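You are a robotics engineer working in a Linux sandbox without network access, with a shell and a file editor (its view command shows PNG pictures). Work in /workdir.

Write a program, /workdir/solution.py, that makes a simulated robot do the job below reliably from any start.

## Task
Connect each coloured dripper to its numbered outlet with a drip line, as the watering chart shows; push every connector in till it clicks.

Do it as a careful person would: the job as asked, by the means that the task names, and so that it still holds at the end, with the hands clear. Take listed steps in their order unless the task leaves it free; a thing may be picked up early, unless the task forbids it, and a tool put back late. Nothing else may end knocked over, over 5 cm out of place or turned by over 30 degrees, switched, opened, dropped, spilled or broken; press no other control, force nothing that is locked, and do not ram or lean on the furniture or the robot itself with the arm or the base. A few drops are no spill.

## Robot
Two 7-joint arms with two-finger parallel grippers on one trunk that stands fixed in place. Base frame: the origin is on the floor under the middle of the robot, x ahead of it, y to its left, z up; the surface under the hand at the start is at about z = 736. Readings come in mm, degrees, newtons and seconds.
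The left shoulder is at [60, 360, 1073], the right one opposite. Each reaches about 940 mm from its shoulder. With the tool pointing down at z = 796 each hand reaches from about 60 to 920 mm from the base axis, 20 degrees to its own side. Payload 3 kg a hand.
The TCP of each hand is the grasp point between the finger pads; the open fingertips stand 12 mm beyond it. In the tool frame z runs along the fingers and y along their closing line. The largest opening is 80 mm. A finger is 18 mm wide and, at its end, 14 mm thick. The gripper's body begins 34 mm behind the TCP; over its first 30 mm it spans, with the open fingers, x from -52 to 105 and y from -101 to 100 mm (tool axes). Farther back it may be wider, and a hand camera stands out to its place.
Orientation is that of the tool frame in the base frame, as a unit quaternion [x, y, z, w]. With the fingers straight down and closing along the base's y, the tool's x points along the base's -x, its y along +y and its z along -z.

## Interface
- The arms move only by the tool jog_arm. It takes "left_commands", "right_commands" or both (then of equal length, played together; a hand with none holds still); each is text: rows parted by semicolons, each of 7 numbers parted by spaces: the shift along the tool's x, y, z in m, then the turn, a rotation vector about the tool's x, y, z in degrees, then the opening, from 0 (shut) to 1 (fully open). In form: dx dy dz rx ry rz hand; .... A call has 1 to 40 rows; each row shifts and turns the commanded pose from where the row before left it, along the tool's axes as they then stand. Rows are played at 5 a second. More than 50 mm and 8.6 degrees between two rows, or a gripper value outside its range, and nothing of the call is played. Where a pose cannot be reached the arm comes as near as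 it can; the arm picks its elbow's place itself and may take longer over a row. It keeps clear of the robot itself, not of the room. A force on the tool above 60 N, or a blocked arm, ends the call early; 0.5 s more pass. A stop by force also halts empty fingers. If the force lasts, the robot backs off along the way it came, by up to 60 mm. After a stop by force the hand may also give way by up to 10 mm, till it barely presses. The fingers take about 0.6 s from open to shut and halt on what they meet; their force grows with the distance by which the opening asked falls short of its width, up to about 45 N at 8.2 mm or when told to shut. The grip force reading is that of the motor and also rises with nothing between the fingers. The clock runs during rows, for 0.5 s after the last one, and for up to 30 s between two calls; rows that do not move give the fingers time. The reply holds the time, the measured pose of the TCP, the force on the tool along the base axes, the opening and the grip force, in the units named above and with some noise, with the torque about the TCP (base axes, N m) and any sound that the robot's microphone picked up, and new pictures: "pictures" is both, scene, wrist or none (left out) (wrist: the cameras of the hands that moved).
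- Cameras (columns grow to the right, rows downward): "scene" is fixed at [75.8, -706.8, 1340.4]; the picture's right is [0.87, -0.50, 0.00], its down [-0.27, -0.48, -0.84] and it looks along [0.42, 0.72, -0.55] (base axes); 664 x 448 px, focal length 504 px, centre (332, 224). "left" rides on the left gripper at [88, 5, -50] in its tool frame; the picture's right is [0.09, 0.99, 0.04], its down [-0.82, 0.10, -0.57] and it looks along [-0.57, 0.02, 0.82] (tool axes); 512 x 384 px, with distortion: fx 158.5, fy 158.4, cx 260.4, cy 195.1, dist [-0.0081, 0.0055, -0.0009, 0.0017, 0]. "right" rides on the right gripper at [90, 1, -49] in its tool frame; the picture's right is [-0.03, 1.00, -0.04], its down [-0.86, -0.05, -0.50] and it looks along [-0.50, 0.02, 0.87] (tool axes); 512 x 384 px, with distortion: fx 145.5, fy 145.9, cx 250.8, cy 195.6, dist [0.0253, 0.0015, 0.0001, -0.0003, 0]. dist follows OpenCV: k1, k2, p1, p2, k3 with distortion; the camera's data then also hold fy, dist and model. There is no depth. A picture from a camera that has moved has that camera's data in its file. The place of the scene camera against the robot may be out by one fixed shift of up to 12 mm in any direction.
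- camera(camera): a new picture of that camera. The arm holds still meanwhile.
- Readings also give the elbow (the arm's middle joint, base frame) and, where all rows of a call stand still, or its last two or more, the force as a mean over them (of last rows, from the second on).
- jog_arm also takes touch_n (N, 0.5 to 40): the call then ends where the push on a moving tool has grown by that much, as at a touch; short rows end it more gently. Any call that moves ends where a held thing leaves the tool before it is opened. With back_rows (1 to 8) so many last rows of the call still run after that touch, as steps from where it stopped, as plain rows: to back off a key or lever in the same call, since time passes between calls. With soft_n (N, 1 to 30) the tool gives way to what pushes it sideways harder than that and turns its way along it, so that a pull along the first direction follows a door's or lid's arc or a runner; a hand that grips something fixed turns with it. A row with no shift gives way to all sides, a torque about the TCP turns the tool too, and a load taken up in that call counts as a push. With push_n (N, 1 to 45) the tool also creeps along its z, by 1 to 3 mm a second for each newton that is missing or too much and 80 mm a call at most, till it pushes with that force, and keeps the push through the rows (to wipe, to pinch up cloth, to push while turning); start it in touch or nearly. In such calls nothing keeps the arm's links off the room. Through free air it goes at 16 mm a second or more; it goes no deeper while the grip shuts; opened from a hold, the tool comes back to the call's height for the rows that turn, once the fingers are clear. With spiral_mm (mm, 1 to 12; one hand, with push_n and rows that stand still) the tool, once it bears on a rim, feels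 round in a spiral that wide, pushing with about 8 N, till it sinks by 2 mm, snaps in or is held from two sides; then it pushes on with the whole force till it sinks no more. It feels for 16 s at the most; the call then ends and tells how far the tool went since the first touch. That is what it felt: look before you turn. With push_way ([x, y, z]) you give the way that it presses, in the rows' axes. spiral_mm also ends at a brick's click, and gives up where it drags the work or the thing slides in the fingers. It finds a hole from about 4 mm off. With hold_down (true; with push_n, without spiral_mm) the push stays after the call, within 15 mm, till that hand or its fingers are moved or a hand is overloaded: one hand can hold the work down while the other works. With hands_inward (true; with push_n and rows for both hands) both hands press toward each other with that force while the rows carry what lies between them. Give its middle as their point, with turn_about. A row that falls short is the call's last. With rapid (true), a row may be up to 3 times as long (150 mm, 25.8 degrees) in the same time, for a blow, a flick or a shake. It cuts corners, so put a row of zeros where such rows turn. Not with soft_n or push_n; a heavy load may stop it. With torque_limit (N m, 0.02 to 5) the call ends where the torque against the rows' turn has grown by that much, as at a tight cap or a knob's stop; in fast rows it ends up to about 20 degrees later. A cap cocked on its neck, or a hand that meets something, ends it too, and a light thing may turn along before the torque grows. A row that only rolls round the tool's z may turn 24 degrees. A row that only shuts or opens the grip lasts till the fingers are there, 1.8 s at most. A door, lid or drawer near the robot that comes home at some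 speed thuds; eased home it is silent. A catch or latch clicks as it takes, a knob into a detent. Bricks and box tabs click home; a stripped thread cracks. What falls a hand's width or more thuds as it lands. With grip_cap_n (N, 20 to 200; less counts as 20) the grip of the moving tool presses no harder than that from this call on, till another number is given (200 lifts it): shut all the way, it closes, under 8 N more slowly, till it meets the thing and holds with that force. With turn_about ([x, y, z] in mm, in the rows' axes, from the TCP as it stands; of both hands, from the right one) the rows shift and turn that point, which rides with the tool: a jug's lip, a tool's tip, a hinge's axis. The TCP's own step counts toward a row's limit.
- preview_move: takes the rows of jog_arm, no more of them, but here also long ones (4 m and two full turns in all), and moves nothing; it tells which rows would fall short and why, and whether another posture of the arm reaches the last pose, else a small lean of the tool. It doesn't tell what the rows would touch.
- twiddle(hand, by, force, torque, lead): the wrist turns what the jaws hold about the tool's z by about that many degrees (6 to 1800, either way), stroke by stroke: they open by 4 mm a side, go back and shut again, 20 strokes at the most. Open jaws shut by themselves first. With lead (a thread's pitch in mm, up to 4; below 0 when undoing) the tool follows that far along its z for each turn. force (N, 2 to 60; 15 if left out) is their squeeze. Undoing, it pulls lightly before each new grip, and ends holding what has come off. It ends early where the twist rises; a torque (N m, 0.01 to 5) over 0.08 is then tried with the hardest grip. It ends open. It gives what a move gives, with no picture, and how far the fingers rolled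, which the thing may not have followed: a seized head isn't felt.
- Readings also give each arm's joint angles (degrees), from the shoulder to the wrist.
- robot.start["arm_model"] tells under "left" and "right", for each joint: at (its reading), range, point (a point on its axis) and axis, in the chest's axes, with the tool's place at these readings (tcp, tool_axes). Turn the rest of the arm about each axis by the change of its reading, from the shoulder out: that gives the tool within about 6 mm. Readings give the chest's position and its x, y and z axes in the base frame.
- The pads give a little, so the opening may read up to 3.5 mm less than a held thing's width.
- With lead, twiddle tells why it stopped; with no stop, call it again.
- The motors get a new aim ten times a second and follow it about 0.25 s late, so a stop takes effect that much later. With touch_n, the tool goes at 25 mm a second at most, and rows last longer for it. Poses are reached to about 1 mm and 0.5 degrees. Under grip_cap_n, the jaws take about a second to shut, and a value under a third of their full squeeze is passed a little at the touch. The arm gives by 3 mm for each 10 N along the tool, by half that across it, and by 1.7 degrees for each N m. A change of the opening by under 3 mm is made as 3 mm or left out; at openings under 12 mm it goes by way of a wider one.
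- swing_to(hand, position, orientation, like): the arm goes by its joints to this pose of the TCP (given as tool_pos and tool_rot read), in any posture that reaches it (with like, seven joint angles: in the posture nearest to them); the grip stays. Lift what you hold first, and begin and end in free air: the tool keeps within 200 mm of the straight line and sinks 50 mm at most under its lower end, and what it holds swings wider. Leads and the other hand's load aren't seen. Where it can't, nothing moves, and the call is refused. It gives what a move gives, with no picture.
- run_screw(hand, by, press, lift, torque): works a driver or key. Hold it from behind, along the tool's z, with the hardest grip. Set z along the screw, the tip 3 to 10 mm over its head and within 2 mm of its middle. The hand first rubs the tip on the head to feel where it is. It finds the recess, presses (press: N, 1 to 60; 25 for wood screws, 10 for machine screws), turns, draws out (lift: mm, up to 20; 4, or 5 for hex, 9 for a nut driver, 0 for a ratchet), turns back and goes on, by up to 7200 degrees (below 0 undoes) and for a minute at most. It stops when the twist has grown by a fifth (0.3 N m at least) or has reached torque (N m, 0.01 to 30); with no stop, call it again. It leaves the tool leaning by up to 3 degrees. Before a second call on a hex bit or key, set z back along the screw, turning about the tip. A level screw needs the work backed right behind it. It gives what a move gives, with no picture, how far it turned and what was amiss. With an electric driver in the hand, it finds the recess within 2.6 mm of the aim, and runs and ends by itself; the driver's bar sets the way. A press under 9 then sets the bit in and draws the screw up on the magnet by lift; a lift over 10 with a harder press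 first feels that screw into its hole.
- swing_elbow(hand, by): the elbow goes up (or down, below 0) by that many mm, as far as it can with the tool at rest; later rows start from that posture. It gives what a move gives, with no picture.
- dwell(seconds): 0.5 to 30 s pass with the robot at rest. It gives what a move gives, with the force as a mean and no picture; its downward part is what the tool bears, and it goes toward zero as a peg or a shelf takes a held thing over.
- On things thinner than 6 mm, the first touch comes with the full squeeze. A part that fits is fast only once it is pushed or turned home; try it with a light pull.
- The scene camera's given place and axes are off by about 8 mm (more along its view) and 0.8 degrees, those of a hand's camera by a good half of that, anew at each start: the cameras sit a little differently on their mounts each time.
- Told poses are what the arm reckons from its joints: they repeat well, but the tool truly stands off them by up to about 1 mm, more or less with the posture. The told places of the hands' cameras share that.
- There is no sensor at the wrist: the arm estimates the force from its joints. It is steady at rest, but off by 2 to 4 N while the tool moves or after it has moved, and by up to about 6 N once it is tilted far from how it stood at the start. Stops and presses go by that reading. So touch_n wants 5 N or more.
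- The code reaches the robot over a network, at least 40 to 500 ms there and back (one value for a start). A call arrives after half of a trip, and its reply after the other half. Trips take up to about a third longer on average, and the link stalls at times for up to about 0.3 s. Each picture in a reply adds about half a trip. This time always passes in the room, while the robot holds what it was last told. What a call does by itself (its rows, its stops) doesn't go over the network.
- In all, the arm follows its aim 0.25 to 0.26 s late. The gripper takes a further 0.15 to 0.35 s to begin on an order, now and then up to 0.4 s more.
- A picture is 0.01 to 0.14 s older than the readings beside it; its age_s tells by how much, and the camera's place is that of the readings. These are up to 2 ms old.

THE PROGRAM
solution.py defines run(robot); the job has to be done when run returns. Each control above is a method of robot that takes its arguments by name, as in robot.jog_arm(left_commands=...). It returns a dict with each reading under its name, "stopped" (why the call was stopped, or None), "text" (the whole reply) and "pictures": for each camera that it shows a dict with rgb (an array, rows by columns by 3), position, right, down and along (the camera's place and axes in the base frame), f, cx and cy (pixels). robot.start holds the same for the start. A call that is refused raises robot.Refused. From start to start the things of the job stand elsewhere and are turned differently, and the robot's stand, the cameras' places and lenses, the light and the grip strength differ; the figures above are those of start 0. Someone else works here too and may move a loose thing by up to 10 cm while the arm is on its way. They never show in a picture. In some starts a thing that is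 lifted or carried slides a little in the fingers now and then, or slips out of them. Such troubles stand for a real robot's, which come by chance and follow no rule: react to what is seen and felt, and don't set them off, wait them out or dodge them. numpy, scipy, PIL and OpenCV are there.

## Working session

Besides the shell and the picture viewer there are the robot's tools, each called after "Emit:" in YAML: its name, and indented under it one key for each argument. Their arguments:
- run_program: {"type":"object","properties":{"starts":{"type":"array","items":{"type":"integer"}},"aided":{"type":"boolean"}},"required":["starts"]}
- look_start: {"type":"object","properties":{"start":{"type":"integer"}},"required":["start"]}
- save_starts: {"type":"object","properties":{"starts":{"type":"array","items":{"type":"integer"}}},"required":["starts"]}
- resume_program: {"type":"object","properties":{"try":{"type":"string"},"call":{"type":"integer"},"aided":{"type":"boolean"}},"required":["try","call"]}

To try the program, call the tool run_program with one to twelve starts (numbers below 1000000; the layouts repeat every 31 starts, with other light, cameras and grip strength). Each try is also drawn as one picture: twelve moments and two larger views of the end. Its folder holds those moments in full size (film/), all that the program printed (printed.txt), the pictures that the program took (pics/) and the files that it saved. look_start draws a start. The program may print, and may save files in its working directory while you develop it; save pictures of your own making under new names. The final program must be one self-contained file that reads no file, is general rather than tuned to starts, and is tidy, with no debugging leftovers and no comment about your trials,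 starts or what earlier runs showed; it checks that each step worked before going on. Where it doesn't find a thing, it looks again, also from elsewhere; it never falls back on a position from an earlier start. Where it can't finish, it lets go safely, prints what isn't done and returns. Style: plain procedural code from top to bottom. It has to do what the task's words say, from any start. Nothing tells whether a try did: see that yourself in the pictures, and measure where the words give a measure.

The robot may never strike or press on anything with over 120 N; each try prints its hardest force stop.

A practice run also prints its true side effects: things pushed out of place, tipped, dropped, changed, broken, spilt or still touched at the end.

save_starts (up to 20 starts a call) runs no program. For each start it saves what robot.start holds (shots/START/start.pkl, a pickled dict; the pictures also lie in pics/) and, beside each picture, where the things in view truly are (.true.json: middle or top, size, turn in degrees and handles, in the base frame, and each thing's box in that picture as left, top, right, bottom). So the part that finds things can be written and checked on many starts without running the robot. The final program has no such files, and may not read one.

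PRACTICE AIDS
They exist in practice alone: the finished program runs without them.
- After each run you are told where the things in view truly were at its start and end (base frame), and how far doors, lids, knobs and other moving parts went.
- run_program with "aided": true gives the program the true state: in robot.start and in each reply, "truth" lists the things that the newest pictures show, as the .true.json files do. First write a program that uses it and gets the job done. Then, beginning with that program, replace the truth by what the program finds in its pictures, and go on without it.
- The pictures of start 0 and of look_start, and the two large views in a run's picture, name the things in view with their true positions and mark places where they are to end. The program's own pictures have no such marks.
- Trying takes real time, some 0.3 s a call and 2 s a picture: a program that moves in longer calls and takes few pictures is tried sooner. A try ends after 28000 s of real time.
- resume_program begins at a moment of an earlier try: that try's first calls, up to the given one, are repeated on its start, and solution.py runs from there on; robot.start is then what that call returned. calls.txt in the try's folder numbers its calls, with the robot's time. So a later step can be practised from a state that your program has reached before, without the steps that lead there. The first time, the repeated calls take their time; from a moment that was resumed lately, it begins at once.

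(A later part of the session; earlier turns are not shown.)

```bash
cd /workdir && cat src/c_station.py src/d_connectors.py
```

```text
# ---------------------------------------------------------------- ports and chart

def rebase(job, origin, along):
    """Move the bench frame to that origin, with its y axis along that level direction."""
    along = unit(np.array([along[0], along[1], 0.0])) * np.sign(along[1])
    job.origin = job.origin + job.axes @ origin
    job.axes = job.axes @ np.stack([np.cross(along, UP), along, UP], 1)


def dripper_row(job, views):
    """Rough middles of the four coloured drippers, which stand in one row; None if not seen."""
    spots = []
    for view in views:
        for name, pixel, size in colour_blobs(job, view):
            place = at_height(view, sight_lines(view, pixel), 35)[0]
            depth = (place - view.eye) @ view.axes[:, 2]
            area = size * (depth / view.lens[0, 0]) ** 2 * depth / length(place - view.eye)
            if 600 < area < 4500 and 400 < place[0] < 900 and abs(place[1]) < 650:
                spots.append((name, place))
    best = None
    for (_, one), (_, two) in itertools.combinations(spots, 2):
        along = unit(one - two + 1e-9)
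        if length(one - two) > 250 and abs(along[0]) < 0.5:
            near = [(n, p) for n, p in spots if abs((p - one) @ np.cross(along, UP)) < 18]
            if len({n for n, _ in near}) == len(HUES) and len(near) > len(best or []):
                best = near
    return best and [np.median([p for n, p in best if n == name], 0) for name in HUES]


def find_row(job):
    """Set a rough bench frame from the drippers, seen from high up."""
    views = []
    for x, y, z in ((470, 170, 320), (540, 240, 340), (420, 130, 360)):
        views += look_from(job, {h: at(x, SIDE[h] * y, z) for h in HANDS})
        balance_white(job, views, grid(np.arange(450, 520, 4), np.arange(-300, 300, 4), 0))
        row = dripper_row(job, views)
        if row:
            right, left = min(row, key=lambda p: p[1]), max(row, key=lambda p: p[1])
            rebase(job, (left + right) / 2 * [1, 1, 0], left - right)
            rebase(job, -8 * AHEAD, (0, 1))
            job.row_end = {h: SIDE[h] * length(left - right) / 2 for h in HANDS}
            return
    raise Stuck("the drippers were not found")


def calibrate(job):
    """Look at the bench from several sides to correct both cameras and find its height."""
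    middle = {"left": job.row_end["left"] - 180, "right": job.row_end["left"] - 600}
    stances = ((-90, -50, 185, 0, -25, 0), (-125, 40, 165, 50, -20, 0), (-125, 10, 150, 0, -10, 25),
               (-110, 0, 110, 0, 10, 0), (-125, -10, 150, 0, -10, -25), (-125, -40, 165, -50, -20, 0),
               (-90, 60, 185, 0, -25, 0))
    views = []
    for lower in (0, 30):
        for x, y, z, *angles in stances:
            views += look_from(job, {h: at(x, middle[h] + y, z - lower, *angles) for h in HANDS})
        heights = [fit_mount(job, h, [v for v in views if v.hand == h], middle[h]) for h in HANDS]
        if None not in heights and abs(heights[0] - heights[1]) < 3:
            rebase(job, np.mean(heights) * UP, (0, 1))
            for view in views:
                place_view(job, view)
            balance_white(job, views, grid(np.arange(-230, -20, 4), np.arange(-400, 300, 4), 0))
            return
    raise Stuck("the cameras do not agree on the bench top")


def dark_spots(job, view):
    """Small round dark spots near the plane of the ports, as (eye, ray, colour around)."""
    points = grid(0, view.eye[1] + np.arange(-190, 190, 0.5), np.arange(15, 65, 0.5))
    colours, _ = sample(view, view.rgb * job.gain[view.hand].astype(np.float32), points)
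    bright = blur(colours.max(2), 2)
    ring = [(int(11 * np.cos(a)), int(11 * np.sin(a))) for a in np.arange(16) * np.pi / 8]
    around = np.min([np.roll(bright, shift, (0, 1)) for shift in ring], 0)
    pit = blur(bright, 7) - blur(bright, 2.5)
    spots = []
    for r, c in np.argwhere((pit == cv2.dilate(pit, np.ones((9, 9)))) & (bright < 0.82 * around - 0.01)):
        if 12 < r < pit.shape[0] - 12 and 12 < c < pit.shape[1] - 12:
            colour = np.median([colours[r + i, c + j] for i, j in ring], 0)
            spots.append((view.eye, points[r, c] - view.eye, colour))
    return spots


def holes_in_row(job, views):
    """Places and surrounding colours of the holes that lie in one level row, left to right."""
    def on_plane(plane):
        normal = np.array([1.0, -plane[1] / 300, 0.0])
        return eyes + rays * ((plane[0] - eyes @ normal) / (rays @ normal))[:, None]

    def gaps(plane):
        points = on_plane(plane)
        return points[:, None] - points

    spots = [spot for view in views for spot in dark_spots(job, view)]
    if len(spots) < 10:
        return []
    eyes, rays, colours = map(np.array, zip(*spots))
    plane = max(itertools.product(np.arange(-25.0, 26), np.arange(-16.0, 17)),
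                key=lambda p: np.exp(-(length(gaps(p)) / 2) ** 2).sum())
    same = length(gaps(plane)) < 4
    plane = least_squares(lambda p: gaps(p)[same].ravel(), plane, loss="cauchy").x
    points = on_plane(plane)
    level = np.abs(points[:, 2] - np.median(points[same.sum(1) > 1, 2])) < 2.5
    holes = []
    for k in np.argsort(-points[:, 1]):
        group = same[k] & level
        if group.sum() > 1:
            weights = unit(rays[group])[:, 0] ** 4
            holes.append((np.average(points[group], 0, weights), np.median(colours[group], 0)))
            level &= ~group
    return holes


def colour_name(rgb):
    hue, saturation, _ = cv2.cvtColor(np.float32([[rgb]]), cv2.COLOR_RGB2HSV)[0, 0]
    return "white" if saturation < 0.3 else min(HUES, key=lambda name: hue_gap(hue, HUES[name]))


def name_ports(holes):
    """Outlets are five evenly spaced holes on grey, the others are drippers; None if not so."""
    names = [colour_name(colour) for _, colour in holes]
    for first in range(len(holes) - len(COLOURS) + 1):
        run = slice(first, first + len(COLOURS))
        if set(names[run]) == {"white"} and np.ptp(np.diff([p[1] for p, _ in holes[run]])) < 4:
            names[run] = range(1, len(COLOURS) + 1)
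            if len(set(names)) == len(names) == 2 * len(COLOURS):
                return {name: place for name, (place, _) in zip(names, holes)}
    return None


def find_ports(job):
    """Pass along the row, find its ten holes and set the final bench frame by them."""
    left, right = job.row_end["left"], job.row_end["right"]
    views = []
    for shift, height in ((0, 90), (-35, 100), (20, 82)):
        for k in range(5):
            views += look_from(job, {"left": at(-60, left - 10 + shift - 85 * k, height, 0, 24),
                                     "right": at(-60, right + shift + 80 * (4 - k), height, 0, 24)})
        ports = name_ports(holes_in_row(job, views))
        if ports:
            places = {name: job.origin + job.axes @ place for name, place in ports.items()}
            row = list(ports.values())
            rebase(job, ports[3] * [1, 1, 0], row[0] - row[-1])
            job.ports = {name: (place - job.origin) @ job.axes for name, place in places.items()}
            ys = [place[1] for place in job.ports.values()]
            job.row_end = {"left": max(ys), "right": min(ys)}
            job.limit = {"left": max(ys) + 75, "right": min(ys) - 345}
            trace("ports", job.origin, [p for p in job.ports.values()])
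            mark(job, "ports")
            return
    raise Stuck("the outlets and the drippers' holes were not found")


def swatch_column(job, views):
    """Places of the chart's four coloured swatches, which stand one above the other."""
    seen = {name: [] for name in HUES}
    for view in views:
        for name, pixel, _ in colour_blobs(job, view):
            seen[name].append((view.eye, view.axes @ sight_lines(view, pixel)[0]))
    spots = []
    for name, sightings in seen.items():
        for pair in itertools.combinations(sightings, 2):
            point, miss = meeting_point(*map(np.array, zip(*pair)))
            if miss < 2.5 and 120 < point[0] < 400 and abs(point[1]) < 250 and 35 < point[2] < 350:
                spots.append((name, point))
    columns = [[(n, p) for n, p in spots if abs(p[1] - seed[1]) < 6] for _, seed in spots]
    column = max(columns, key=lambda c: (len({n for n, _ in c}), len(c)), default=[])
    return {name: np.median([p for n, p in column if n == name], 0) for name in {n for n, _ in column}}


def chart_rows(views, swatches):
    """The outlet of each colour; white has the free row that also begins with a number tile."""
    def row_start(row):
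        across, down = np.meshgrid(np.arange(1.2, 2.8, 0.05), np.arange(-0.35, 0.36, 0.05))
        points = places[0] + (row + down[..., None]) * step + across[..., None] * [0, length(step), 0]
        strips = [sample(view, view.rgb.mean(2) / np.percentile(view.rgb, 97), points) for view in views]
        return sum(grey * ok for grey, ok in strips).sum(0) / np.ma.masked_equal(sum(ok for _, ok in strips).sum(0), 0)

    if len(swatches) < len(HUES):
        return None
    names = sorted(swatches, key=lambda name: -swatches[name][2])
    places = np.array([swatches[name] for name in names])
    drops = places[0, 2] - places[:, 2]
    rows = list(np.round(drops / np.median(np.diff(drops))).astype(int))
    step = (places[-1] - places[0]) / rows[-1]
    if len(set(rows)) < len(rows) or rows[-1] >= len(COLOURS) or np.abs(drops / step[2] + rows).max() > 0.25:
        return None
    usual = np.ma.array([row_start(row) for row in rows]).mean(0)
    gaps = {row: abs(row_start(row) - usual) / usual.mean()
            for row in range(rows[-1] + 1 - len(COLOURS), len(COLOURS)) if row not in rows}
    trace("chart", {r: (round(float(g.mean()), 3), int(g.count())) for r, g in gaps.items()})
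    alike = [row for row, gap in gaps.items() if gap.count() > 0.6 * gap.size and gap.mean() < 0.17]
    order = sorted(zip(rows + alike, names + ["white"]))
    return {name: number for number, (_, name) in enumerate(order, 1)} if len(alike) == 1 else None


def read_chart(job):
    views = []
    for height, pitch in ((230, 22), (270, 18), (200, 26)):
        for ys in ((130, -130), (40, -220), (220, -40)):
            views += look_from(job, {h: at(-60, y, height, -y / 6, pitch) for h, y in zip(HANDS, ys)})
        facing = [view for view in views if abs(view.eye[1]) < 200]
        job.chart = chart_rows(facing, swatch_column(job, facing)) or {}
        if job.chart:
            return
    raise Stuck("the watering chart could not be read")


# ---------------------------------------------------------------- seeing connectors

# Round parts along a connector's axis, as (from, to, radius): tail, body and tip; then its line.
CONNECTOR = ((-22.5, -12.5, 4.3), (-12.5, 12.5, 8.0), (12.5, 22.5, 2.5))
LINE_STUB = ((-34.0, -23.0, 2.0),)
RADIUS = 8.0
LINE_RADIUS = 2.5
LINE_LENGTH = 495.0             # between the tails of its two connectors
COLOUR_BLEED = 0.3              # pixels by which orange spreads beyond an edge


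def direction(yaw, tilt=0.0):
    yaw, tilt = np.radians([yaw, tilt])
    return np.array([np.cos(yaw) * np.cos(tilt), np.sin(yaw) * np.cos(tilt), np.sin(tilt)])


def new_connector(centre, axis, match=1.0):
    return SimpleNamespace(centre=centre, axis=axis, match=match, tilt=np.degrees(np.arcsin(axis[2])),
                           yaw=np.degrees(np.arctan2(axis[1], axis[0])))


def orange_share(job, view, least_saturation):
    """How much of each pixel is connector orange, from 0 to 1."""
    hue, saturation, value = cv2.split(hsv_of(job, view))
    sure = (hue_gap(hue, 24) < 11) & (saturation > least_saturation) & (value > 0.18)
    chroma = saturation * value * (hue_gap(hue, 23) < 15)
    full = cv2.dilate(chroma * sure, np.ones((5, 5)))
    return np.clip((chroma / (full + 1e-6) - 0.15) / 0.65, 0, 1) * (full > 0)


def orange_of(job, view):
    if not hasattr(view, "orange"):
        view.orange = orange_share(job, view, 0.5)
    return view.orange


def patch_around(job, views, place, masked=True):
    """The pixels of these views around a place: their rays, sizes, orange and darkness."""
    columns = []
    for view in views:
        (u, v), depth = project(view, place), (place - view.eye) @ view.axes[:, 2]
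        height, width = view.clear.shape
        if not (8 < u < width - 8 and 8 < v < height - 8 and depth > 30):
            continue
        size = depth / view.lens[0, 0]
        stride = max(int(1.2 / size), 1)
        half = int(40 * length(place - view.eye) / depth / size)
        rows, cols = np.mgrid[max(int(v) - half, 0):min(int(v) + half, height):stride,
                              max(int(u) - half, 0):min(int(u) + half, width):stride].reshape(2, -1)
        rays = unit(sight_lines(view, np.c_[cols, rows]) @ view.axes.T)
        near = length(np.cross(rays, place - view.eye)) < 38
        if masked:
            near &= view.clear[rows, cols] > 0
        if near.sum() > 100:
            rows, cols, rays = rows[near], cols[near], rays[near]
            bright = view.rgb[rows, cols].max(1)
            dark = np.clip((0.8 - bright / np.percentile(bright, 60)) / 0.3, 0, 1)
            orange = orange_of(job, view)[rows, cols]
            columns.append((view.eye + 0 * rays, rays, np.full(len(rays), size), orange, dark * (1 - orange)))
    pixels = dict(zip(("eyes", "rays", "size", "orange", "dark"), map(np.concatenate, zip(*columns))))
    return SimpleNamespace(views=len(columns), **pixels)


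def silhouette(patch, centre, axis, parts=CONNECTOR, soft=0.45):
    """How much of each pixel these round parts would cover."""
    cos = patch.rays @ axis
    sin = np.sqrt(np.maximum(1 - cos ** 2, 1e-4))
    offset = patch.eyes - centre
    along = (offset @ axis - cos * np.einsum("ij,ij->i", offset, patch.rays)) / sin
    across = np.abs(np.einsum("ij,ij->i", offset, patch.rays @ np.cross(np.eye(3), axis))) / sin
    gap = np.inf
    for start, end, radius in parts:
        cap = np.abs(cos) * np.sqrt(np.maximum(radius ** 2 - across ** 2, 0))
        beyond = np.abs(along - (start + end) / 2 * sin) - (end - start) / 2 * sin - cap
        gap = np.minimum(gap, np.maximum(across - radius, beyond))
    return 0.5 - 0.5 * np.tanh((gap / patch.size - COLOUR_BLEED) / (2 * soft))


def misfit(values, patch, others=0.0, soft=0.45):
    """Pixel by pixel, how far a connector at (x, y, z, yaw, tilt) is from what is seen."""
    centre, axis = values[:3], direction(*values[3:])
    drawn = np.maximum(silhouette(patch, centre, axis, soft=soft), others)
    line = silhouette(patch, centre, axis, LINE_STUB, soft)
    return np.r_[(drawn - patch.orange) * (1 - 0.7 * patch.dark), 0.7 * line * (1 - patch.dark) * (1 - others)]


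def match_of(values, patch, others=0.0):
    """The share of a connector's outline, and of its close surroundings, that is as expected."""
    centre, axis = values[:3], direction(*values[3:])
    drawn = silhouette(patch, centre, axis)
    around = silhouette(patch, centre, axis, ((-24, 24, RADIUS + 3),))
    wrong = np.abs(np.maximum(drawn, others) - patch.orange) * (1 - 0.7 * patch.dark) * around
    return 1 - wrong.sum() / ((drawn * (1 - others)).sum() + 1e-6)


def fit_lying(patch, seeds, neighbours):
    """The connector that fits a patch best, either way round; flat on the bench is likeliest."""
    def residuals(values, soft):
        raised = np.array([values[2] - RADIUS, values[4] / 3])
        return np.r_[misfit(values, patch, others, soft), raised / (1 + raised ** 2) ** 0.25, min(raised[0], 0)]

    others = np.max([0 * patch.size] + [silhouette(patch, c.centre, c.axis) for c in neighbours], 0)
    best = min(seeds, key=lambda seed: length(residuals(seed, 0.9)))
    fits = []
    for values in (best, best + [0, 0, 0, 180, -2 * best[4]]):
        for soft in (1.0, 0.45):
            fit = least_squares(residuals, values, args=(soft,), x_scale=[1, 1, 1, 4, 4], ftol=2e-3, max_nfev=15)
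            values = fit.x
        fits.append(fit)
    values = min(fits, key=lambda f: f.cost).x
    return new_connector(values[:3], direction(*values[3:]), match_of(values, patch, others))


def fit_near(patch, expected, spread):
    """The connector that fits a patch, about that far (x, y, z, yaw, tilt) from the expected one."""
    def residuals(steps, soft):
        return np.r_[misfit(start + steps * spread, patch, soft=soft), 2 * steps]

    start, steps = np.r_[expected.centre, expected.yaw, expected.tilt], np.zeros(5)
    if not patch.views:
        return new_connector(expected.centre, expected.axis, 0.0)
    for soft in (2.0, 0.45):
        steps = least_squares(residuals, steps, args=(soft,), ftol=1e-4, max_nfev=25).x
    values = start + steps * spread
    return new_connector(values[:3], direction(*values[3:]), match_of(values, patch))


def find_connectors(job, views, xs, ys):
    """The loose connectors between these limits that two or more of the views show."""
    def beside(place, connectors):
        return [c for c in connectors if length(c.centre - place) < 70]

    def blank(connector):
        along = np.clip((points - connector.centre) @ connector.axis, -9, 9)
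        orange[length((points - connector.centre - along[..., None] * connector.axis)[..., :2]) < 11] = 0

    points = grid(np.arange(*xs, 2.0), np.arange(*ys, 2.0), [RADIUS + 2, 30, 50])
    seen = [[sample(view, orange_of(job, view), points[:, :, k]) for k in range(3)] for view in views]
    shares, ok = np.array(seen).transpose(2, 0, 3, 4, 1)
    orange = ((shares * ok).sum(0) - (shares * ok).max(0)) / np.maximum(ok.sum(0) - 1, 1)
    found, plugged = [], [seated(job, port) for port in job.plugged]
    for _ in range(40):
        peaks = blur(np.ascontiguousarray(orange), 2.5) * [1, 0.85, 0.8]
        if peaks.max() < 0.35:
            break
        place = points[np.unravel_index(peaks.argmax(), peaks.shape)]
        orange[length(points - place) < 11] = 0
        patch = patch_around(job, views, place)
        neighbours = beside(place, found + plugged)
        core = silhouette(patch, place, AHEAD, ((-6, 6, 6),)) if patch.views > 1 else None
        if core is None or sum(silhouette(patch, c.centre, c.axis) @ core for c in neighbours) > 0.5 * core.sum():
            continue
        seeds = [np.r_[place[:2] + shift, place[2] - 2, yaw, 0] for yaw in range(0, 360, 30)
                 for shift in ((0, 0), (6, 0), (-6, 0), (0, 6), (0, -6))]
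        connector = fit_lying(patch, seeds, neighbours)
        if connector.match > 0.2:
            found.append(connector)
            blank(connector)
    for k, connector in enumerate(found):
        neighbours = beside(connector.centre, found[:k] + found[k + 1:] + plugged)
        patch = patch_around(job, views, connector.centre)
        if neighbours and patch.views:
            found[k] = fit_lying(patch, [np.r_[connector.centre, connector.yaw, connector.tilt]], neighbours)
    return [connector for connector in found if connector.match > 0.55]


def seated(job, port):
    """A connector as it sits when pushed home in this port."""
    return new_connector(job.ports[port] - 11.5 * AHEAD, AHEAD)


def darkness(views, points):
    """How dark these points are against the bench around them, from 0 to 1."""
    middle = points.reshape(-1, 3).mean(0)
    around = grid(middle[0] + np.arange(-60, 40, 4), middle[1] + np.arange(-60, 60, 4), 0)
    total, count = 0.0, 1e-6
    for view in views:
        bench, bench_ok = sample(view, view.rgb.max(2), around)
        bright, ok = sample(view, view.rgb.max(2), points)
        if bench_ok.any():
            total = total + ok * np.clip((0.85 - bright / np.percentile(bench[bench_ok], 65)) / 0.45, 0, 1)
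            count = count + ok
    return total / count


def line_behind(views, connector):
    """Points every 4 mm along the first 140 mm of a connector's line: the darkest smooth bend."""
    steps = np.arange(1, 36) / 35
    shapes = np.array(list(itertools.product((-6, 0, 6), range(-150, 151, 10), range(-100, 101, 10))))
    headings = np.radians(connector.yaw + 180 + shapes @ [steps ** 0, steps, steps ** 2 - steps])
    tail = (connector.centre - 22 * connector.axis) * [1, 1, 0] + [0, 0, 4]
    points = tail + 4 * np.cumsum(np.stack([np.cos(headings), np.sin(headings), 0 * headings], -1), 1)
    score = np.average(darkness(views, points), 1, 1.5 - steps) - np.abs(shapes).sum(1) / 1500
    return points[score.argmax()]


def clutter(job, views, points):
    """Which points of a 1 mm grid show a line, which a connector, and which are seen at all.

    The gaps between the planks are dark too, but too thin to count as lines.
    """
    lines, orange, seen = np.zeros((3, *points.shape[:2]), bool)
    for view in views:
        bright, ok = sample(view, view.rgb.max(2), points)
        ok &= length((points - view.eye)[..., :2]) < 0.8 * view.eye[2]
        if ok.any():
            bright = np.where(ok, bright, np.median(bright[ok]))
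            bench = cv2.medianBlur((255 * bright).astype(np.uint8), 71) / 255
            tinted = cv2.dilate(sample(view, orange_of(job, view), points)[0], np.ones((3, 3))) > 0.3
            lines |= ok & (blur((1 - bright / (bench + 1e-3)) * ~tinted, 2) > 0.33)
            orange |= ok & tinted
            seen |= ok
    return ndimage.binary_opening(lines, np.ones((2, 2))), orange, seen


def crowding(job, views, connector):
    """0 if no line lies where the fingers come down, 1 if one does, 2 if one would be pinched."""
    along, across = np.meshgrid(np.arange(-60, 61), np.arange(-60, 61))
    lines, _, _ = clutter(job, views, connector.centre - 4 * UP + along[..., None] * direction(connector.yaw)
                          + across[..., None] * direction(connector.yaw + 90))
    between = lines[(np.abs(along - 4) < 18) & (np.abs(across) < 14)].sum()
    under = lines[(np.abs(along + 2) < 12) & (np.abs(np.abs(across) - 20) < 7)].sum()
    return 2 if between + min(under, 25) > 60 else int(under > 15)
```

```bash
cd /workdir && cat src/e_room.py src/f_take.py
```

```text
# ---------------------------------------------------------------- room for the hand

# Boxes in the tool's axes. The hand behind its fingers: body, body, side box, camera, wrist.
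HAND = (((-21, 21), (-102, 102), (-56, -33)), ((-32, 32), (-102, 102), (-110, -48)),
        ((-53, -30), (-22, 22), (-85, -46)), ((60, 115), (-30, 30), (-110, -42)),
        ((-68, 68), (-68, 68), (-200, -112)))
SHUT_FINGERS = (((-9, 9), (-15, 15), (-14, 12)), ((-11, 11), (-30, 30), (-34, -14)))
CARRY_HEIGHT = 80.0
LANE = -125.0                   # hands travel along the row at this distance from it
WRIST_BEHIND = 207.0            # from the TCP back to the wrist
WRIST_REACH = (250.0, 765.0)    # from the shoulder, with the arm not quite folded and stretched
WRIST_ROOM = 320.0              # an arm is cramped when its wrist comes nearer to its shoulder
TRUNK_ROOM = 210.0              # a wrist that is this far ahead of the shoulders clears the trunk
WRIST_TWIST = 143.0             # degrees that a hand can turn from the way its arm points


def obstacles(job):
    """Boxes round the manifold, the drippers with their stalks and pots, and plugged connectors."""
    boxes = [((0, 60), (job.ports[5][1] - 26, job.ports[1][1] + 26), (0, 76)),
             ((-400, 400), (job.limit["left"] + 60, 2000), (0, 2000))]
    for colour in COLOURS:
        y = job.ports[colour][1]
        boxes += [((0, 30), (y - 15, y + 15), (0, 61)), ((14, 70), (y - 6, y + 6), (0, 98)),
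                  ((48, 160), (y - 55, y + 55), (0, 205))]
    boxes += [((-40, 0), (job.ports[p][1] - 8, job.ports[p][1] + 8), (30, 48)) for p in job.plugged]
    return np.array(boxes, float).transpose(2, 0, 1)


def clearance(job, pose, boxes=HAND):
    """How near these parts of the hand come to the fixtures in this pose."""
    low, high = obstacles(job)
    points = [grid(*(np.linspace(a, b, (b - a) // 11 + 2) for a, b in box)).reshape(-1, 3) for box in boxes]
    points = (pose[0] + np.concatenate(points) @ pose[1].T)[:, None]
    return length(np.maximum(np.maximum(low - points, points - high), 0)).min()


def tip_drop(pitch):
    """How far the fingertips' lowest edge lies under the TCP."""
    return 12 * np.cos(np.radians(pitch)) + 8.5 * abs(np.sin(np.radians(pitch)))


def shoulder(job, hand):
    start = job.robot.start
    return (np.add(start["chest position"], start["arm_model"][hand]["point"][0]) - job.origin) @ job.axes


def overreach(job, hand, pose):
    """The level shift by which this pose lies too far from the arm's shoulder, or too near."""
    arm = pose[0] - WRIST_BEHIND * pose[1][:, 2] - shoulder(job, hand)
    return unit(arm * [1, 1, 0]) * (length(arm) - np.clip(length(arm), *WRIST_REACH))


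def within_reach(job, hand, pose):
    return shifted(pose, -overreach(job, hand, pose))


def wrapped(yaw, period=360):
    return (yaw + period / 2) % period - period / 2


def overtwist(job, hand, places, yaw):
    """Degrees by which the wrist falls short of that yaw at these places."""
    arm = places - shoulder(job, hand)
    bearing = np.degrees(np.arctan2(arm[..., 1], arm[..., 0]))
    return np.maximum(np.abs(yaw - bearing) - WRIST_TWIST, max(abs(yaw) - 168, 0))


def roomy_pitch(job, hand, x, aside=0.0):
    """The largest pitch that keeps the wrist, which is that far aside, well ahead of the shoulder."""
    ahead = np.sqrt(max(WRIST_ROOM ** 2 - aside ** 2, TRUNK_ROOM ** 2))
    return np.degrees(np.arcsin(np.clip((x - shoulder(job, hand)[0] - ahead) / WRIST_BEHIND, -0.45, 0.75)))


def leaning(yaw, lean):
    """Tool axes for that yaw, with the fingers then swung toward the ports."""
    return Rotation.from_euler("y", -lean, degrees=True).as_matrix() @ attitude(yaw)


def easy(job, hand, x, y, z=CARRY_HEIGHT, outward=35):
    """A pose that is easy on the arm; unless told, the hand points a little outward."""
    return np.array([x, y, z], float), leaning(outward * SIDE[hand], min(roomy_pitch(job, hand, x), 0))


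def withdraw(job, hand):
    """Lift an empty hand straight up, bring it back to the lane and ease the arm."""
    place, axes = aimed_pose(job, hand)
    z = max(place[2], 115)
    move(job, {hand: [(np.r_[place[:2], z], axes), (np.array([LANE, place[1], z]), axes)]})
    job.opening[hand] = WIDE
    move(job, {hand: [easy(job, hand, LANE + 25, place[1], z + 15, 0)]})
    raise_elbow(job, hand)


def unwind(job, hand):
    """High over the bench, swing a twisted arm back into the kind of posture that it began in."""
    place, axes = easy(job, hand, -110, 300 * SIDE[hand], 380, 0)
    move(job, {hand: [(place, axes)]})
    try:
        job.reading = job.robot.swing_to(
            hand=hand, position=list(job.origin + job.axes @ place), like=job.robot.start[hand + "_joint angles"],
            orientation=list(Rotation.from_matrix(job.axes @ axes).as_quat()))
        job.aim[hand] = read_pose(job.reading, hand)
    except job.robot.Refused as refusal:
        print(f"The {hand} arm stays as it is: {refusal}")
    trace("unwound", hand, np.round(job.reading[hand + "_joint angles"]))


def park(job, hand):
    """Take an empty hand out of the other one's way."""
    rest = easy(job, hand, -90, job.limit[hand] - SIDE[hand] * 70, 190, 0)
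    if length(tool_pose(job, hand)[0] - rest[0]) > 10:
        withdraw(job, hand)
        move(job, {hand: [rest]})
        raise_elbow(job, hand)
        trace("parked", hand, np.round(job.reading[hand + "_joint angles"]))
        if np.abs(job.reading[hand + "_joint angles"][2:5:2]).max() > 75:
            unwind(job, hand)
            move(job, {hand: [rest]})


def look_down(job, hand, places, height=180):
    """Views from straight above these places."""
    job.opening[hand] = WIDE
    poses = [at(np.clip(x + 60, -150, -50), np.clip(y, *sorted(job.limit.values())), height, 0,
                -30 if height > 150 else -15) for x, y in places]
    return [look_from(job, {hand: within_reach(job, hand, pose)})[0] for pose in poses]


def clear_spot(job, cost):
    """A bare spot in the last survey to lay a connector on; cost tells how unhandy each point is."""
    ys = [view.eye[1] for view in job.views]
    points = grid(np.arange(-265, -70), np.arange(min(ys) - 170, max(ys) + 170), 4)
    lines, orange, seen = clutter(job, job.views, points)
    room = ndimage.distance_transform_edt(~ndimage.maximum_filter(lines | orange | ~seen, (1, 45)))
    off_middle = np.abs(points[..., 0] + 165)
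    worth = np.minimum(room, 45) - cost(points) - off_middle / 20 - np.maximum(off_middle - 45, 0) ** 2 / 15
    for hand in HANDS:
        worth -= np.maximum(WRIST_REACH[0] + 30 - length((points - shoulder(job, hand))[..., :2]), 0)
    for place in job.failed_at:
        worth -= np.maximum(60 - length(points - place), 0) / 3
    best = np.unravel_index(worth.argmax(), worth.shape)
    trace("spot", points[best], "room", room[best], "worth", worth[best])
    return points[best] * [1, 1, 0] + RADIUS * UP


def survey(job, hand, first, last):
    """The loose connectors on that stretch of the bench; the views of it are kept."""
    ys = sorted((first, last), key=lambda y: abs(y - tool_pose(job, hand)[0][1]))
    ys = np.linspace(*ys, int(abs(last - first) / 135) + 2)
    job.views = look_down(job, hand, [(-135 + 20 * (-1) ** k, y) for k, y in enumerate(ys)])
    span = max(min(ys) - 110, job.limit["right"] - 45), min(max(ys) + 110, job.limit["left"] + 50)
    found = find_connectors(job, job.views, (-335, 90), span)
    trace("survey", hand, [np.r_[c.centre, c.yaw, c.match * 100].round().astype(int) for c in found])
    mark(job, "survey")
    return found


# ---------------------------------------------------------------- carrying a connector

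def hold_as(job, hand, connector):
    """Note where the connector lies in the tool's axes; the fingers bring it to their middle."""
    place, axes = tool_pose(job, hand)
    job.held[hand] = (connector.centre - place) @ axes * [1, 0, 1], unit(connector.axis @ axes * [1, 0, 1])


def in_hand(job, hand, pose=None):
    """The held connector, with the tool where it is or in that pose."""
    place, axes = pose or tool_pose(job, hand)
    return new_connector(place + axes @ job.held[hand][0], axes @ job.held[hand][1])


def tail_of(connector):
    return connector.centre + CONNECTOR[0][0] * connector.axis


def anchor_for(job, hand):
    """Where the far end of this hand's line is fast: in the other hand, in its port, or nowhere."""
    other = OTHER[hand]
    if job.held[other]:
        return tail_of(in_hand(job, other))
    return tail_of(seated(job, job.goal[other])) if job.goal.get(other) in job.plugged else None


def tail_pose(job, hand, anchor, distance):
    """An easy pose on the hand's own side of the anchor, with the held tail that far from it."""
    pose = easy(job, hand, LANE, 0, CARRY_HEIGHT + 25)
    offset = tail_of(in_hand(job, hand, pose)) - anchor
    along = np.sqrt(max(distance ** 2 - offset[0] ** 2 - offset[2] ** 2, 0))
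    return shifted(pose, [0, SIDE[hand] * along - offset[1], 0])


def give_up(job, hand, why):
    """This hand's hold is of no more use: what it has will be laid down."""
    job.held[hand] = None
    raise Mishap(why)


def check_holds(job):
    for hand in HANDS:
        if job.held[hand]:
            job.last_seen[hand] = in_hand(job, hand).centre
            if not 12.5 < job.reading[hand + "_opening"] < 16.8:
                trace("  opening", hand, job.reading[hand + "_opening"])
                give_up(job, hand, f"the {hand} hand has no proper hold of its connector")


def carry(job, ways, touch=13):
    """Move with a connector in hand, feeling for a snag."""
    for goals in zip(*ways.values()):
        for _ in range(3):
            arrived = move(job, {hand: [goal] for hand, goal in zip(ways, goals)}, step=15, turn=6, touch_n=touch)
            check_holds(job)
            if arrived:
                break
            trace("  carry halted", [(tool_pose(job, h)[0], g[0], force(job, h)) for h, g in zip(ways, goals)])
            if "out of reach" in job.reading["text"]:
                for hand in HANDS:
                    raise_elbow(job, hand)
        else:
            give_up(job, min(ways), "a hand could not bring its connector where it should go")


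def lower_and_release(job, hand, pose):
    """Go over that pose on the bench, down into it, and let go."""
    for goal, step in ((shifted(pose, 40 * UP), 15), (pose, 4)):
        for touch in (8, 14, 20):
            if move(job, {hand: [goal]}, step=step, touch_n=touch) or tool_pose(job, hand)[0][2] < pose[0][2] + 18:
                break
            goal[0][:2] = pose[0][:2] = tool_pose(job, hand)[0][:2]
    job.held[hand] = None
    job.last_seen[hand] = tool_pose(job, hand)[0]
    set_fingers(job, hand, max(AJAR, job.reading[hand + "_opening"] + 8))


def lay_down(job, hand):
    """Put whatever the hand has on the bench, away from the ports, and get clear."""
    job.held[hand] = None
    _, y, z = tool_pose(job, hand)[0]
    if job.opening[hand] == 0 and job.reading[hand + "_opening"] > 2 and z > 30:
        y = np.clip(y + SIDE[hand] * max(z - 140, 0), *sorted(job.limit.values()))
        lower_and_release(job, hand, easy(job, hand, LANE - 15, y, 22, 75))
    elif job.opening[hand] < AJAR:
        set_fingers(job, hand, max(AJAR, job.reading[hand + "_opening"] + 8))
    park(job, hand)


# ---------------------------------------------------------------- taking a connector

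# A grip is (turn, pitch) of the hand. It leans back from the connector, to clear the stalks.
PLUGGING_GRIPS = ((0, 19), (0, 24))
REVERSED_GRIP = (180, 0)        # to move a connector that points where the wrist cannot turn
GRIP_DEPTHS = (7.5, 10.0)       # of the axis under the TCP: on a bare bench, and among lines
GRIP_BACK = 4.5                 # the fingers take the body behind its middle
AJAR = 24.0


def grip_pose(connector, grip, depth=GRIP_DEPTHS[0]):
    turn, pitch = grip
    axes = attitude(connector.yaw + turn, pitch + (0 if turn else np.clip(connector.tilt, -25, 10)))
    return connector.centre - GRIP_BACK * connector.axis + depth * UP, axes


def in_the_way(connector, others, margin=0.0):
    """The other connectors that lie where the fingers would come down beside this one."""
    def gap(other):
        offset = footprint - other.centre
        beside = offset - np.clip(offset @ other.axis, -9, 9)[..., None] * other.axis
        return length(beside[..., :2]).min() - RADIUS

    along, across = np.meshgrid(np.arange(-12, 9, 2.0), np.r_[-27:-10:2, 11:28:2])
    footprint = (connector.centre + along[..., None] * direction(connector.yaw)
                 + across[..., None] * direction(connector.yaw + 90))
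    return [other for other in others
            if other is not connector and other.centre[2] > connector.centre[2] - 10 and gap(other) < margin]


def grip_for(job, hand, connector):
    """The grip with which this hand can get at the connector as it lies, or None."""
    twisted = overtwist(job, hand, connector.centre, connector.yaw)
    grips = () if twisted else PLUGGING_GRIPS
    if twisted or abs(connector.yaw) > 125:
        grips += (REVERSED_GRIP,)
    for grip in grips:
        pose = grip_pose(connector, grip)
        if not overreach(job, hand, pose).any():
            if all(clearance(job, shifted(pose, rise * UP)) > 3 for rise in (0, 45, 95)):
                return grip
    return None


def touch_down(job, hand, pose):
    """Lower the shut fingers to that pose on the bench; tell how far they stayed above it."""
    job.opening[hand] = 0
    above = np.array([min(pose[0][0], max(pose[0][0] - 35, LANE)), pose[0][1], 115])
    if not move(job, {hand: [(above, pose[1]), shifted(pose, 55 * UP)]}):
        withdraw(job, hand)
        raise Mishap("a place on the bench is out of reach")
    if move(job, {hand: [shifted(pose, 10 * UP)]}, step=5, touch_n=8):
        move(job, {hand: [pose]}, step=1.5, touch_n=6)
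    trace("  down", tool_pose(job, hand)[0] - pose[0], force(job, hand))
    return tool_pose(job, hand)[0][2] - pose[0][2]


def nudging_way(job, hand, blocker, connector):
    """Two poses between which shut fingers push the blocker back by its tip; None without room."""
    ahead, across = direction(blocker.yaw), direction(blocker.yaw + 90)
    offset = connector.centre - blocker.centre
    middle = blocker.centre * [1, 1, 0] - 5 * np.sign(offset @ across) * across + (tip_drop(0) + 5.7) * UP
    way = [(middle + along * ahead, attitude(wrapped(blocker.yaw + 90, 180)))
           for along in (43, min(offset @ ahead, 0) - 18)]
    fits = all(clearance(job, pose, HAND + SHUT_FINGERS) > 3 and not overreach(job, hand, pose).any() for pose in way)
    return way if fits else None


def nudge(job, hand, way):
    trace("nudge", hand, way[0][0], way[1][0])
    rise = touch_down(job, hand, way[0])
    move(job, {hand: [shifted(way[1], max(rise, 0) * UP)]}, step=5, touch_n=10)
    withdraw(job, hand)


def rake(job, hand, connector, end=LANE):
    """Hook the line behind its connector with shut fingers and draw it away from the ports."""
    def pose_at(x, y, rise=0.0):
        pitch = min(np.interp(x, (-100, -30, -16), (5, 25, 33)), roomy_pitch(job, hand, x + 30))
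        return at(x, y, tip_drop(pitch) + 1.2 + rise, 0, pitch)

    line = line_behind(job.views, connector)
    plugs = np.array([1e4] + [job.ports[port][1] for port in job.plugged])
    choices = []
    for k in range(3, len(line) - 1):
        y = line[k, 1]
        behind = line[np.abs(line[:, 1] - y) < 15, 0].max() + 6
        x = behind + 9
        while clearance(job, pose_at(x, y), HAND + SHUT_FINGERS) < 2:
            x -= 1.5
        on_body = abs(y - connector.centre[1]) < 28
        worth = min(x - behind, 5) - 0.2 * k - 30 * on_body - 30 * (np.abs(plugs - y).min() < 42)
        choices.append((worth, x, y, x - behind))
    _, x, y, room = max(choices)
    end = min(end, x - 45)
    trace("rake", hand, connector.centre, connector.yaw, "at", x, y, "room", room)
    rise = touch_down(job, hand, pose_at(x, y))
    if rise < 17:
        way = [pose_at(x - 12, y, max(rise - 0.5, 0))] + [pose_at(s, y) for s in np.linspace(x - 20, end, 4)]
        move(job, {hand: way}, step=5, touch_n=18)
        job.last_seen[hand] = np.array([end - 8, connector.centre[1], RADIUS])
    move(job, {hand: [shifted(tool_pose(job, hand), [3, 0, 25])]}, step=15)
    withdraw(job, hand)


def look_closely(job, hand, connector, views):
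    """The same connector as these views show it, and all that lie around it."""
    x, y, _ = connector.centre
    around = find_connectors(job, views, (x - 60, x + 60), (y - 60, y + 60))
    near = [c for c in around if length(c.centre - connector.centre) < 12 and c.axis @ connector.axis > 0.8]
    mark(job, "close")
    if not near:
        trace("  lost sight", connector.centre, [np.r_[c.centre, c.yaw, c.match * 100] for c in around])
        raise Mishap("a connector is no longer where it was seen")
    return min(near, key=lambda c: length(c.centre - connector.centre)), around


def grasp(job, hand, connector, grip):
    """Look at a connector from close by, take it and lift it; tell whether it is fit to plug in."""
    x, y, _ = connector.centre
    views = look_down(job, hand, [(x, y - 35 * SIDE[hand]), (x, y + 35 * SIDE[hand])], 115)
    connector, _ = look_closely(job, hand, connector, views)
    place, axes = grip_pose(connector, grip)
    way = [(np.array([min(place[0], LANE + 15), place[1], 115]), axes), (np.r_[place[:2], 115], axes),
           (place + 45 * UP, axes)]
    if not move(job, {hand: [within_reach(job, hand, pose) for pose in way]}, look=True):
        raise Mishap("a connector is out of reach")
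    connector, around = look_closely(job, hand, connector, views + [snap(job, hand)])
    crowded = crowding(job, views, connector)
    depth = GRIP_DEPTHS[min(crowded, 1)]
    pose = grip_pose(connector, grip, depth)
    if in_the_way(connector, around) or clearance(job, pose) < 1:
        raise Mishap("there is no room for the fingers")
    trace("grasp", hand, np.r_[connector.centre, connector.yaw, connector.tilt, connector.match * 100],
          "crowded", crowded, "grip", grip, true_offset(job, connector))
    job.opening[hand] = AJAR
    move(job, {hand: [shifted(pose, 30 * UP)]}, step=3)
    if move(job, {hand: [shifted(pose, 12 * UP)]}, step=5, touch_n=7):
        move(job, {hand: [pose]}, step=2.5, touch_n=6)
    short = tool_pose(job, hand)[0] - pose[0]
    trace("  down", short, force(job, hand), np.round(job.reading[hand + "_joint angles"]))
    if depth + short[2] > 11.7 or length(short[:2]) > 3.5:
        raise Mishap("the fingers did not get down beside the connector")
    if job.reading["stopped"]:
        move(job, {hand: [shifted(tool_pose(job, hand), 0.7 * UP)]})
    set_fingers(job, hand, 0)
    hold_as(job, hand, connector)
    trace("  shut", job.reading[hand + "_opening"], job.reading[hand + "_gripper_force"])
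    check_holds(job)
    lift = [(np.r_[pose[0][:2], CARRY_HEIGHT - 20], pose[1])]
    if pose[0][0] > LANE + 20:
        lift = [shifted(lift[0], 20 * UP), (np.array([LANE + 15, y, CARRY_HEIGHT]), pose[1])]
    carry(job, {hand: lift})
    return crowded < 2 and grip != REVERSED_GRIP


def set_aside(job, hand):
    """Put the held connector on a bare spot where it is handy to take; a helping hand comes along."""
    def cost(points):
        shift = (points - connector.centre) * [1, 1, 0]
        beyond = [length((points - shoulder(job, hand))[..., :2]) - 740, -(shift @ direction(yaw)) / 4,
                  SIDE[hand] * (points[..., 1] - job.limit[hand]) + 15]
        if anchor is not None and not job.held[other]:
            beyond.append(length(points - anchor) - LINE_LENGTH + 10)
        twist = overtwist(job, hand, points, connector.yaw + 12 * np.sign(connector.yaw))
        return length(shift - 60 * direction(yaw)) / 10 + np.maximum(beyond, 0).sum(0) + 3 * twist

    connector, other, anchor = in_hand(job, hand), OTHER[hand], anchor_for(job, hand)
    yaw = np.clip(connector.yaw, -85, 85)
    spot = clear_spot(job, cost)
    axes = Rotation.from_euler("z", yaw - connector.yaw, degrees=True).as_matrix() @ tool_pose(job, hand)[1]
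    pose = spot + UP - axes @ job.held[hand][0], axes
    if job.held[other]:
        carry(job, {hand: [shifted(pose, 70 * UP)], other: [tail_pose(job, other, spot, LINE_LENGTH - 20)]})
    lower_and_release(job, hand, pose)
    withdraw(job, hand)
    job.last_seen[hand] = spot


def plan_for(job, hand, connector, found):
    """How to get at a connector, as (trouble, grip, way to nudge a blocker); with neither, by raking."""
    x, y, _ = connector.centre
    failures = sum(length(connector.centre - place) < 15 for place in job.failed_at)
    grip = grip_for(job, hand, connector) if failures < 3 else None
    blockers = in_the_way(connector, found, 1.5 + failures)
    if grip and not blockers:
        return 150 * failures + (0, 60, 220)[crowding(job, job.views, connector)] + grip[0], grip, None
    way = grip and nudging_way(job, hand, blockers[0], connector)
    if way:
        return 150 * failures + 200, None, way
    lines, orange, _ = clutter(job, job.views, grid(np.arange(-260, 0), y + np.arange(-60, 61), 4))
    swept = ndimage.label((lines | orange)[100:max(int(x) + 245, 101), 60])[1]
    return 150 * failures + 120 + 130 * swept if x > -175 and failures < 4 else None, None, None


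def take(job, hand, stretch, worth):
    """Take the loose connector of the greatest worth on that stretch; tell whether that worked.

    One that lies too near the ports is raked free first, and a close neighbour is nudged away.
    One that lies against another line, or points where the wrist cannot turn, is first set aside.
    """
    shifts = 0
    for turn in range(8):
        found, ranked = survey(job, hand, *stretch), []
        for connector in (c for c in found if worth(c) is not None):
            trouble, grip, way = plan_for(job, hand, connector, found)
            if trouble is not None:
                again = turn and length((connector.centre - job.last_seen[hand]) * [0.4, 1, 0]) < 25
                ranked.append((worth(connector) - trouble + 200 * again, connector, grip, way))
        trace("  ranked", [(int(s), g, bool(w), int(c.centre[1])) for s, c, g, w in ranked])
        if not ranked:
            return False
        _, connector, grip, way = max(ranked, key=lambda entry: entry[0])
        job.last_seen[hand] = connector.centre
        job.failed_at.append(connector.centre)
        if grip == REVERSED_GRIP:
            survey(job, hand, connector.centre[1], shoulder(job, hand)[1] + 30 * SIDE[hand])
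        if way:
            nudge(job, hand, way)
        elif not grip:
            rake(job, hand, connector)
        elif grasp(job, hand, connector, grip) or (shifts > 1 and grip != REVERSED_GRIP):
            job.failed_at.pop()
            carry(job, {hand: [easy(job, hand, LANE, connector.centre[1])]})
            raise_elbow(job, hand)
            return True
        else:
            set_aside(job, hand)
            shifts += 1
        ys = [*(job.last_seen[hand][1] + [-50, 50]), *(stretch if anchor_for(job, hand) is None else [])]
        stretch = min(ys), max(ys)
    return False


def clear_row(job):
    """Draw the ends away from the foot of the row, where plugged connectors would shut them in."""
    tried = []
    for _ in range(5):
        near = [c for c in survey(job, "right", job.row_end["right"] - 120, 20)
                if c.centre[0] > -48 and c.axis[1] < 0 and sum(abs(c.centre[1] - y) < 25 for y in tried) < 2]
        if not near:
            return
        connector = max(near, key=lambda c: c.centre[0])
        tried.append(connector.centre[1])
        try:
            rake(job, "right", connector, -60)
        except Mishap as mishap:
            print(mishap)
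```

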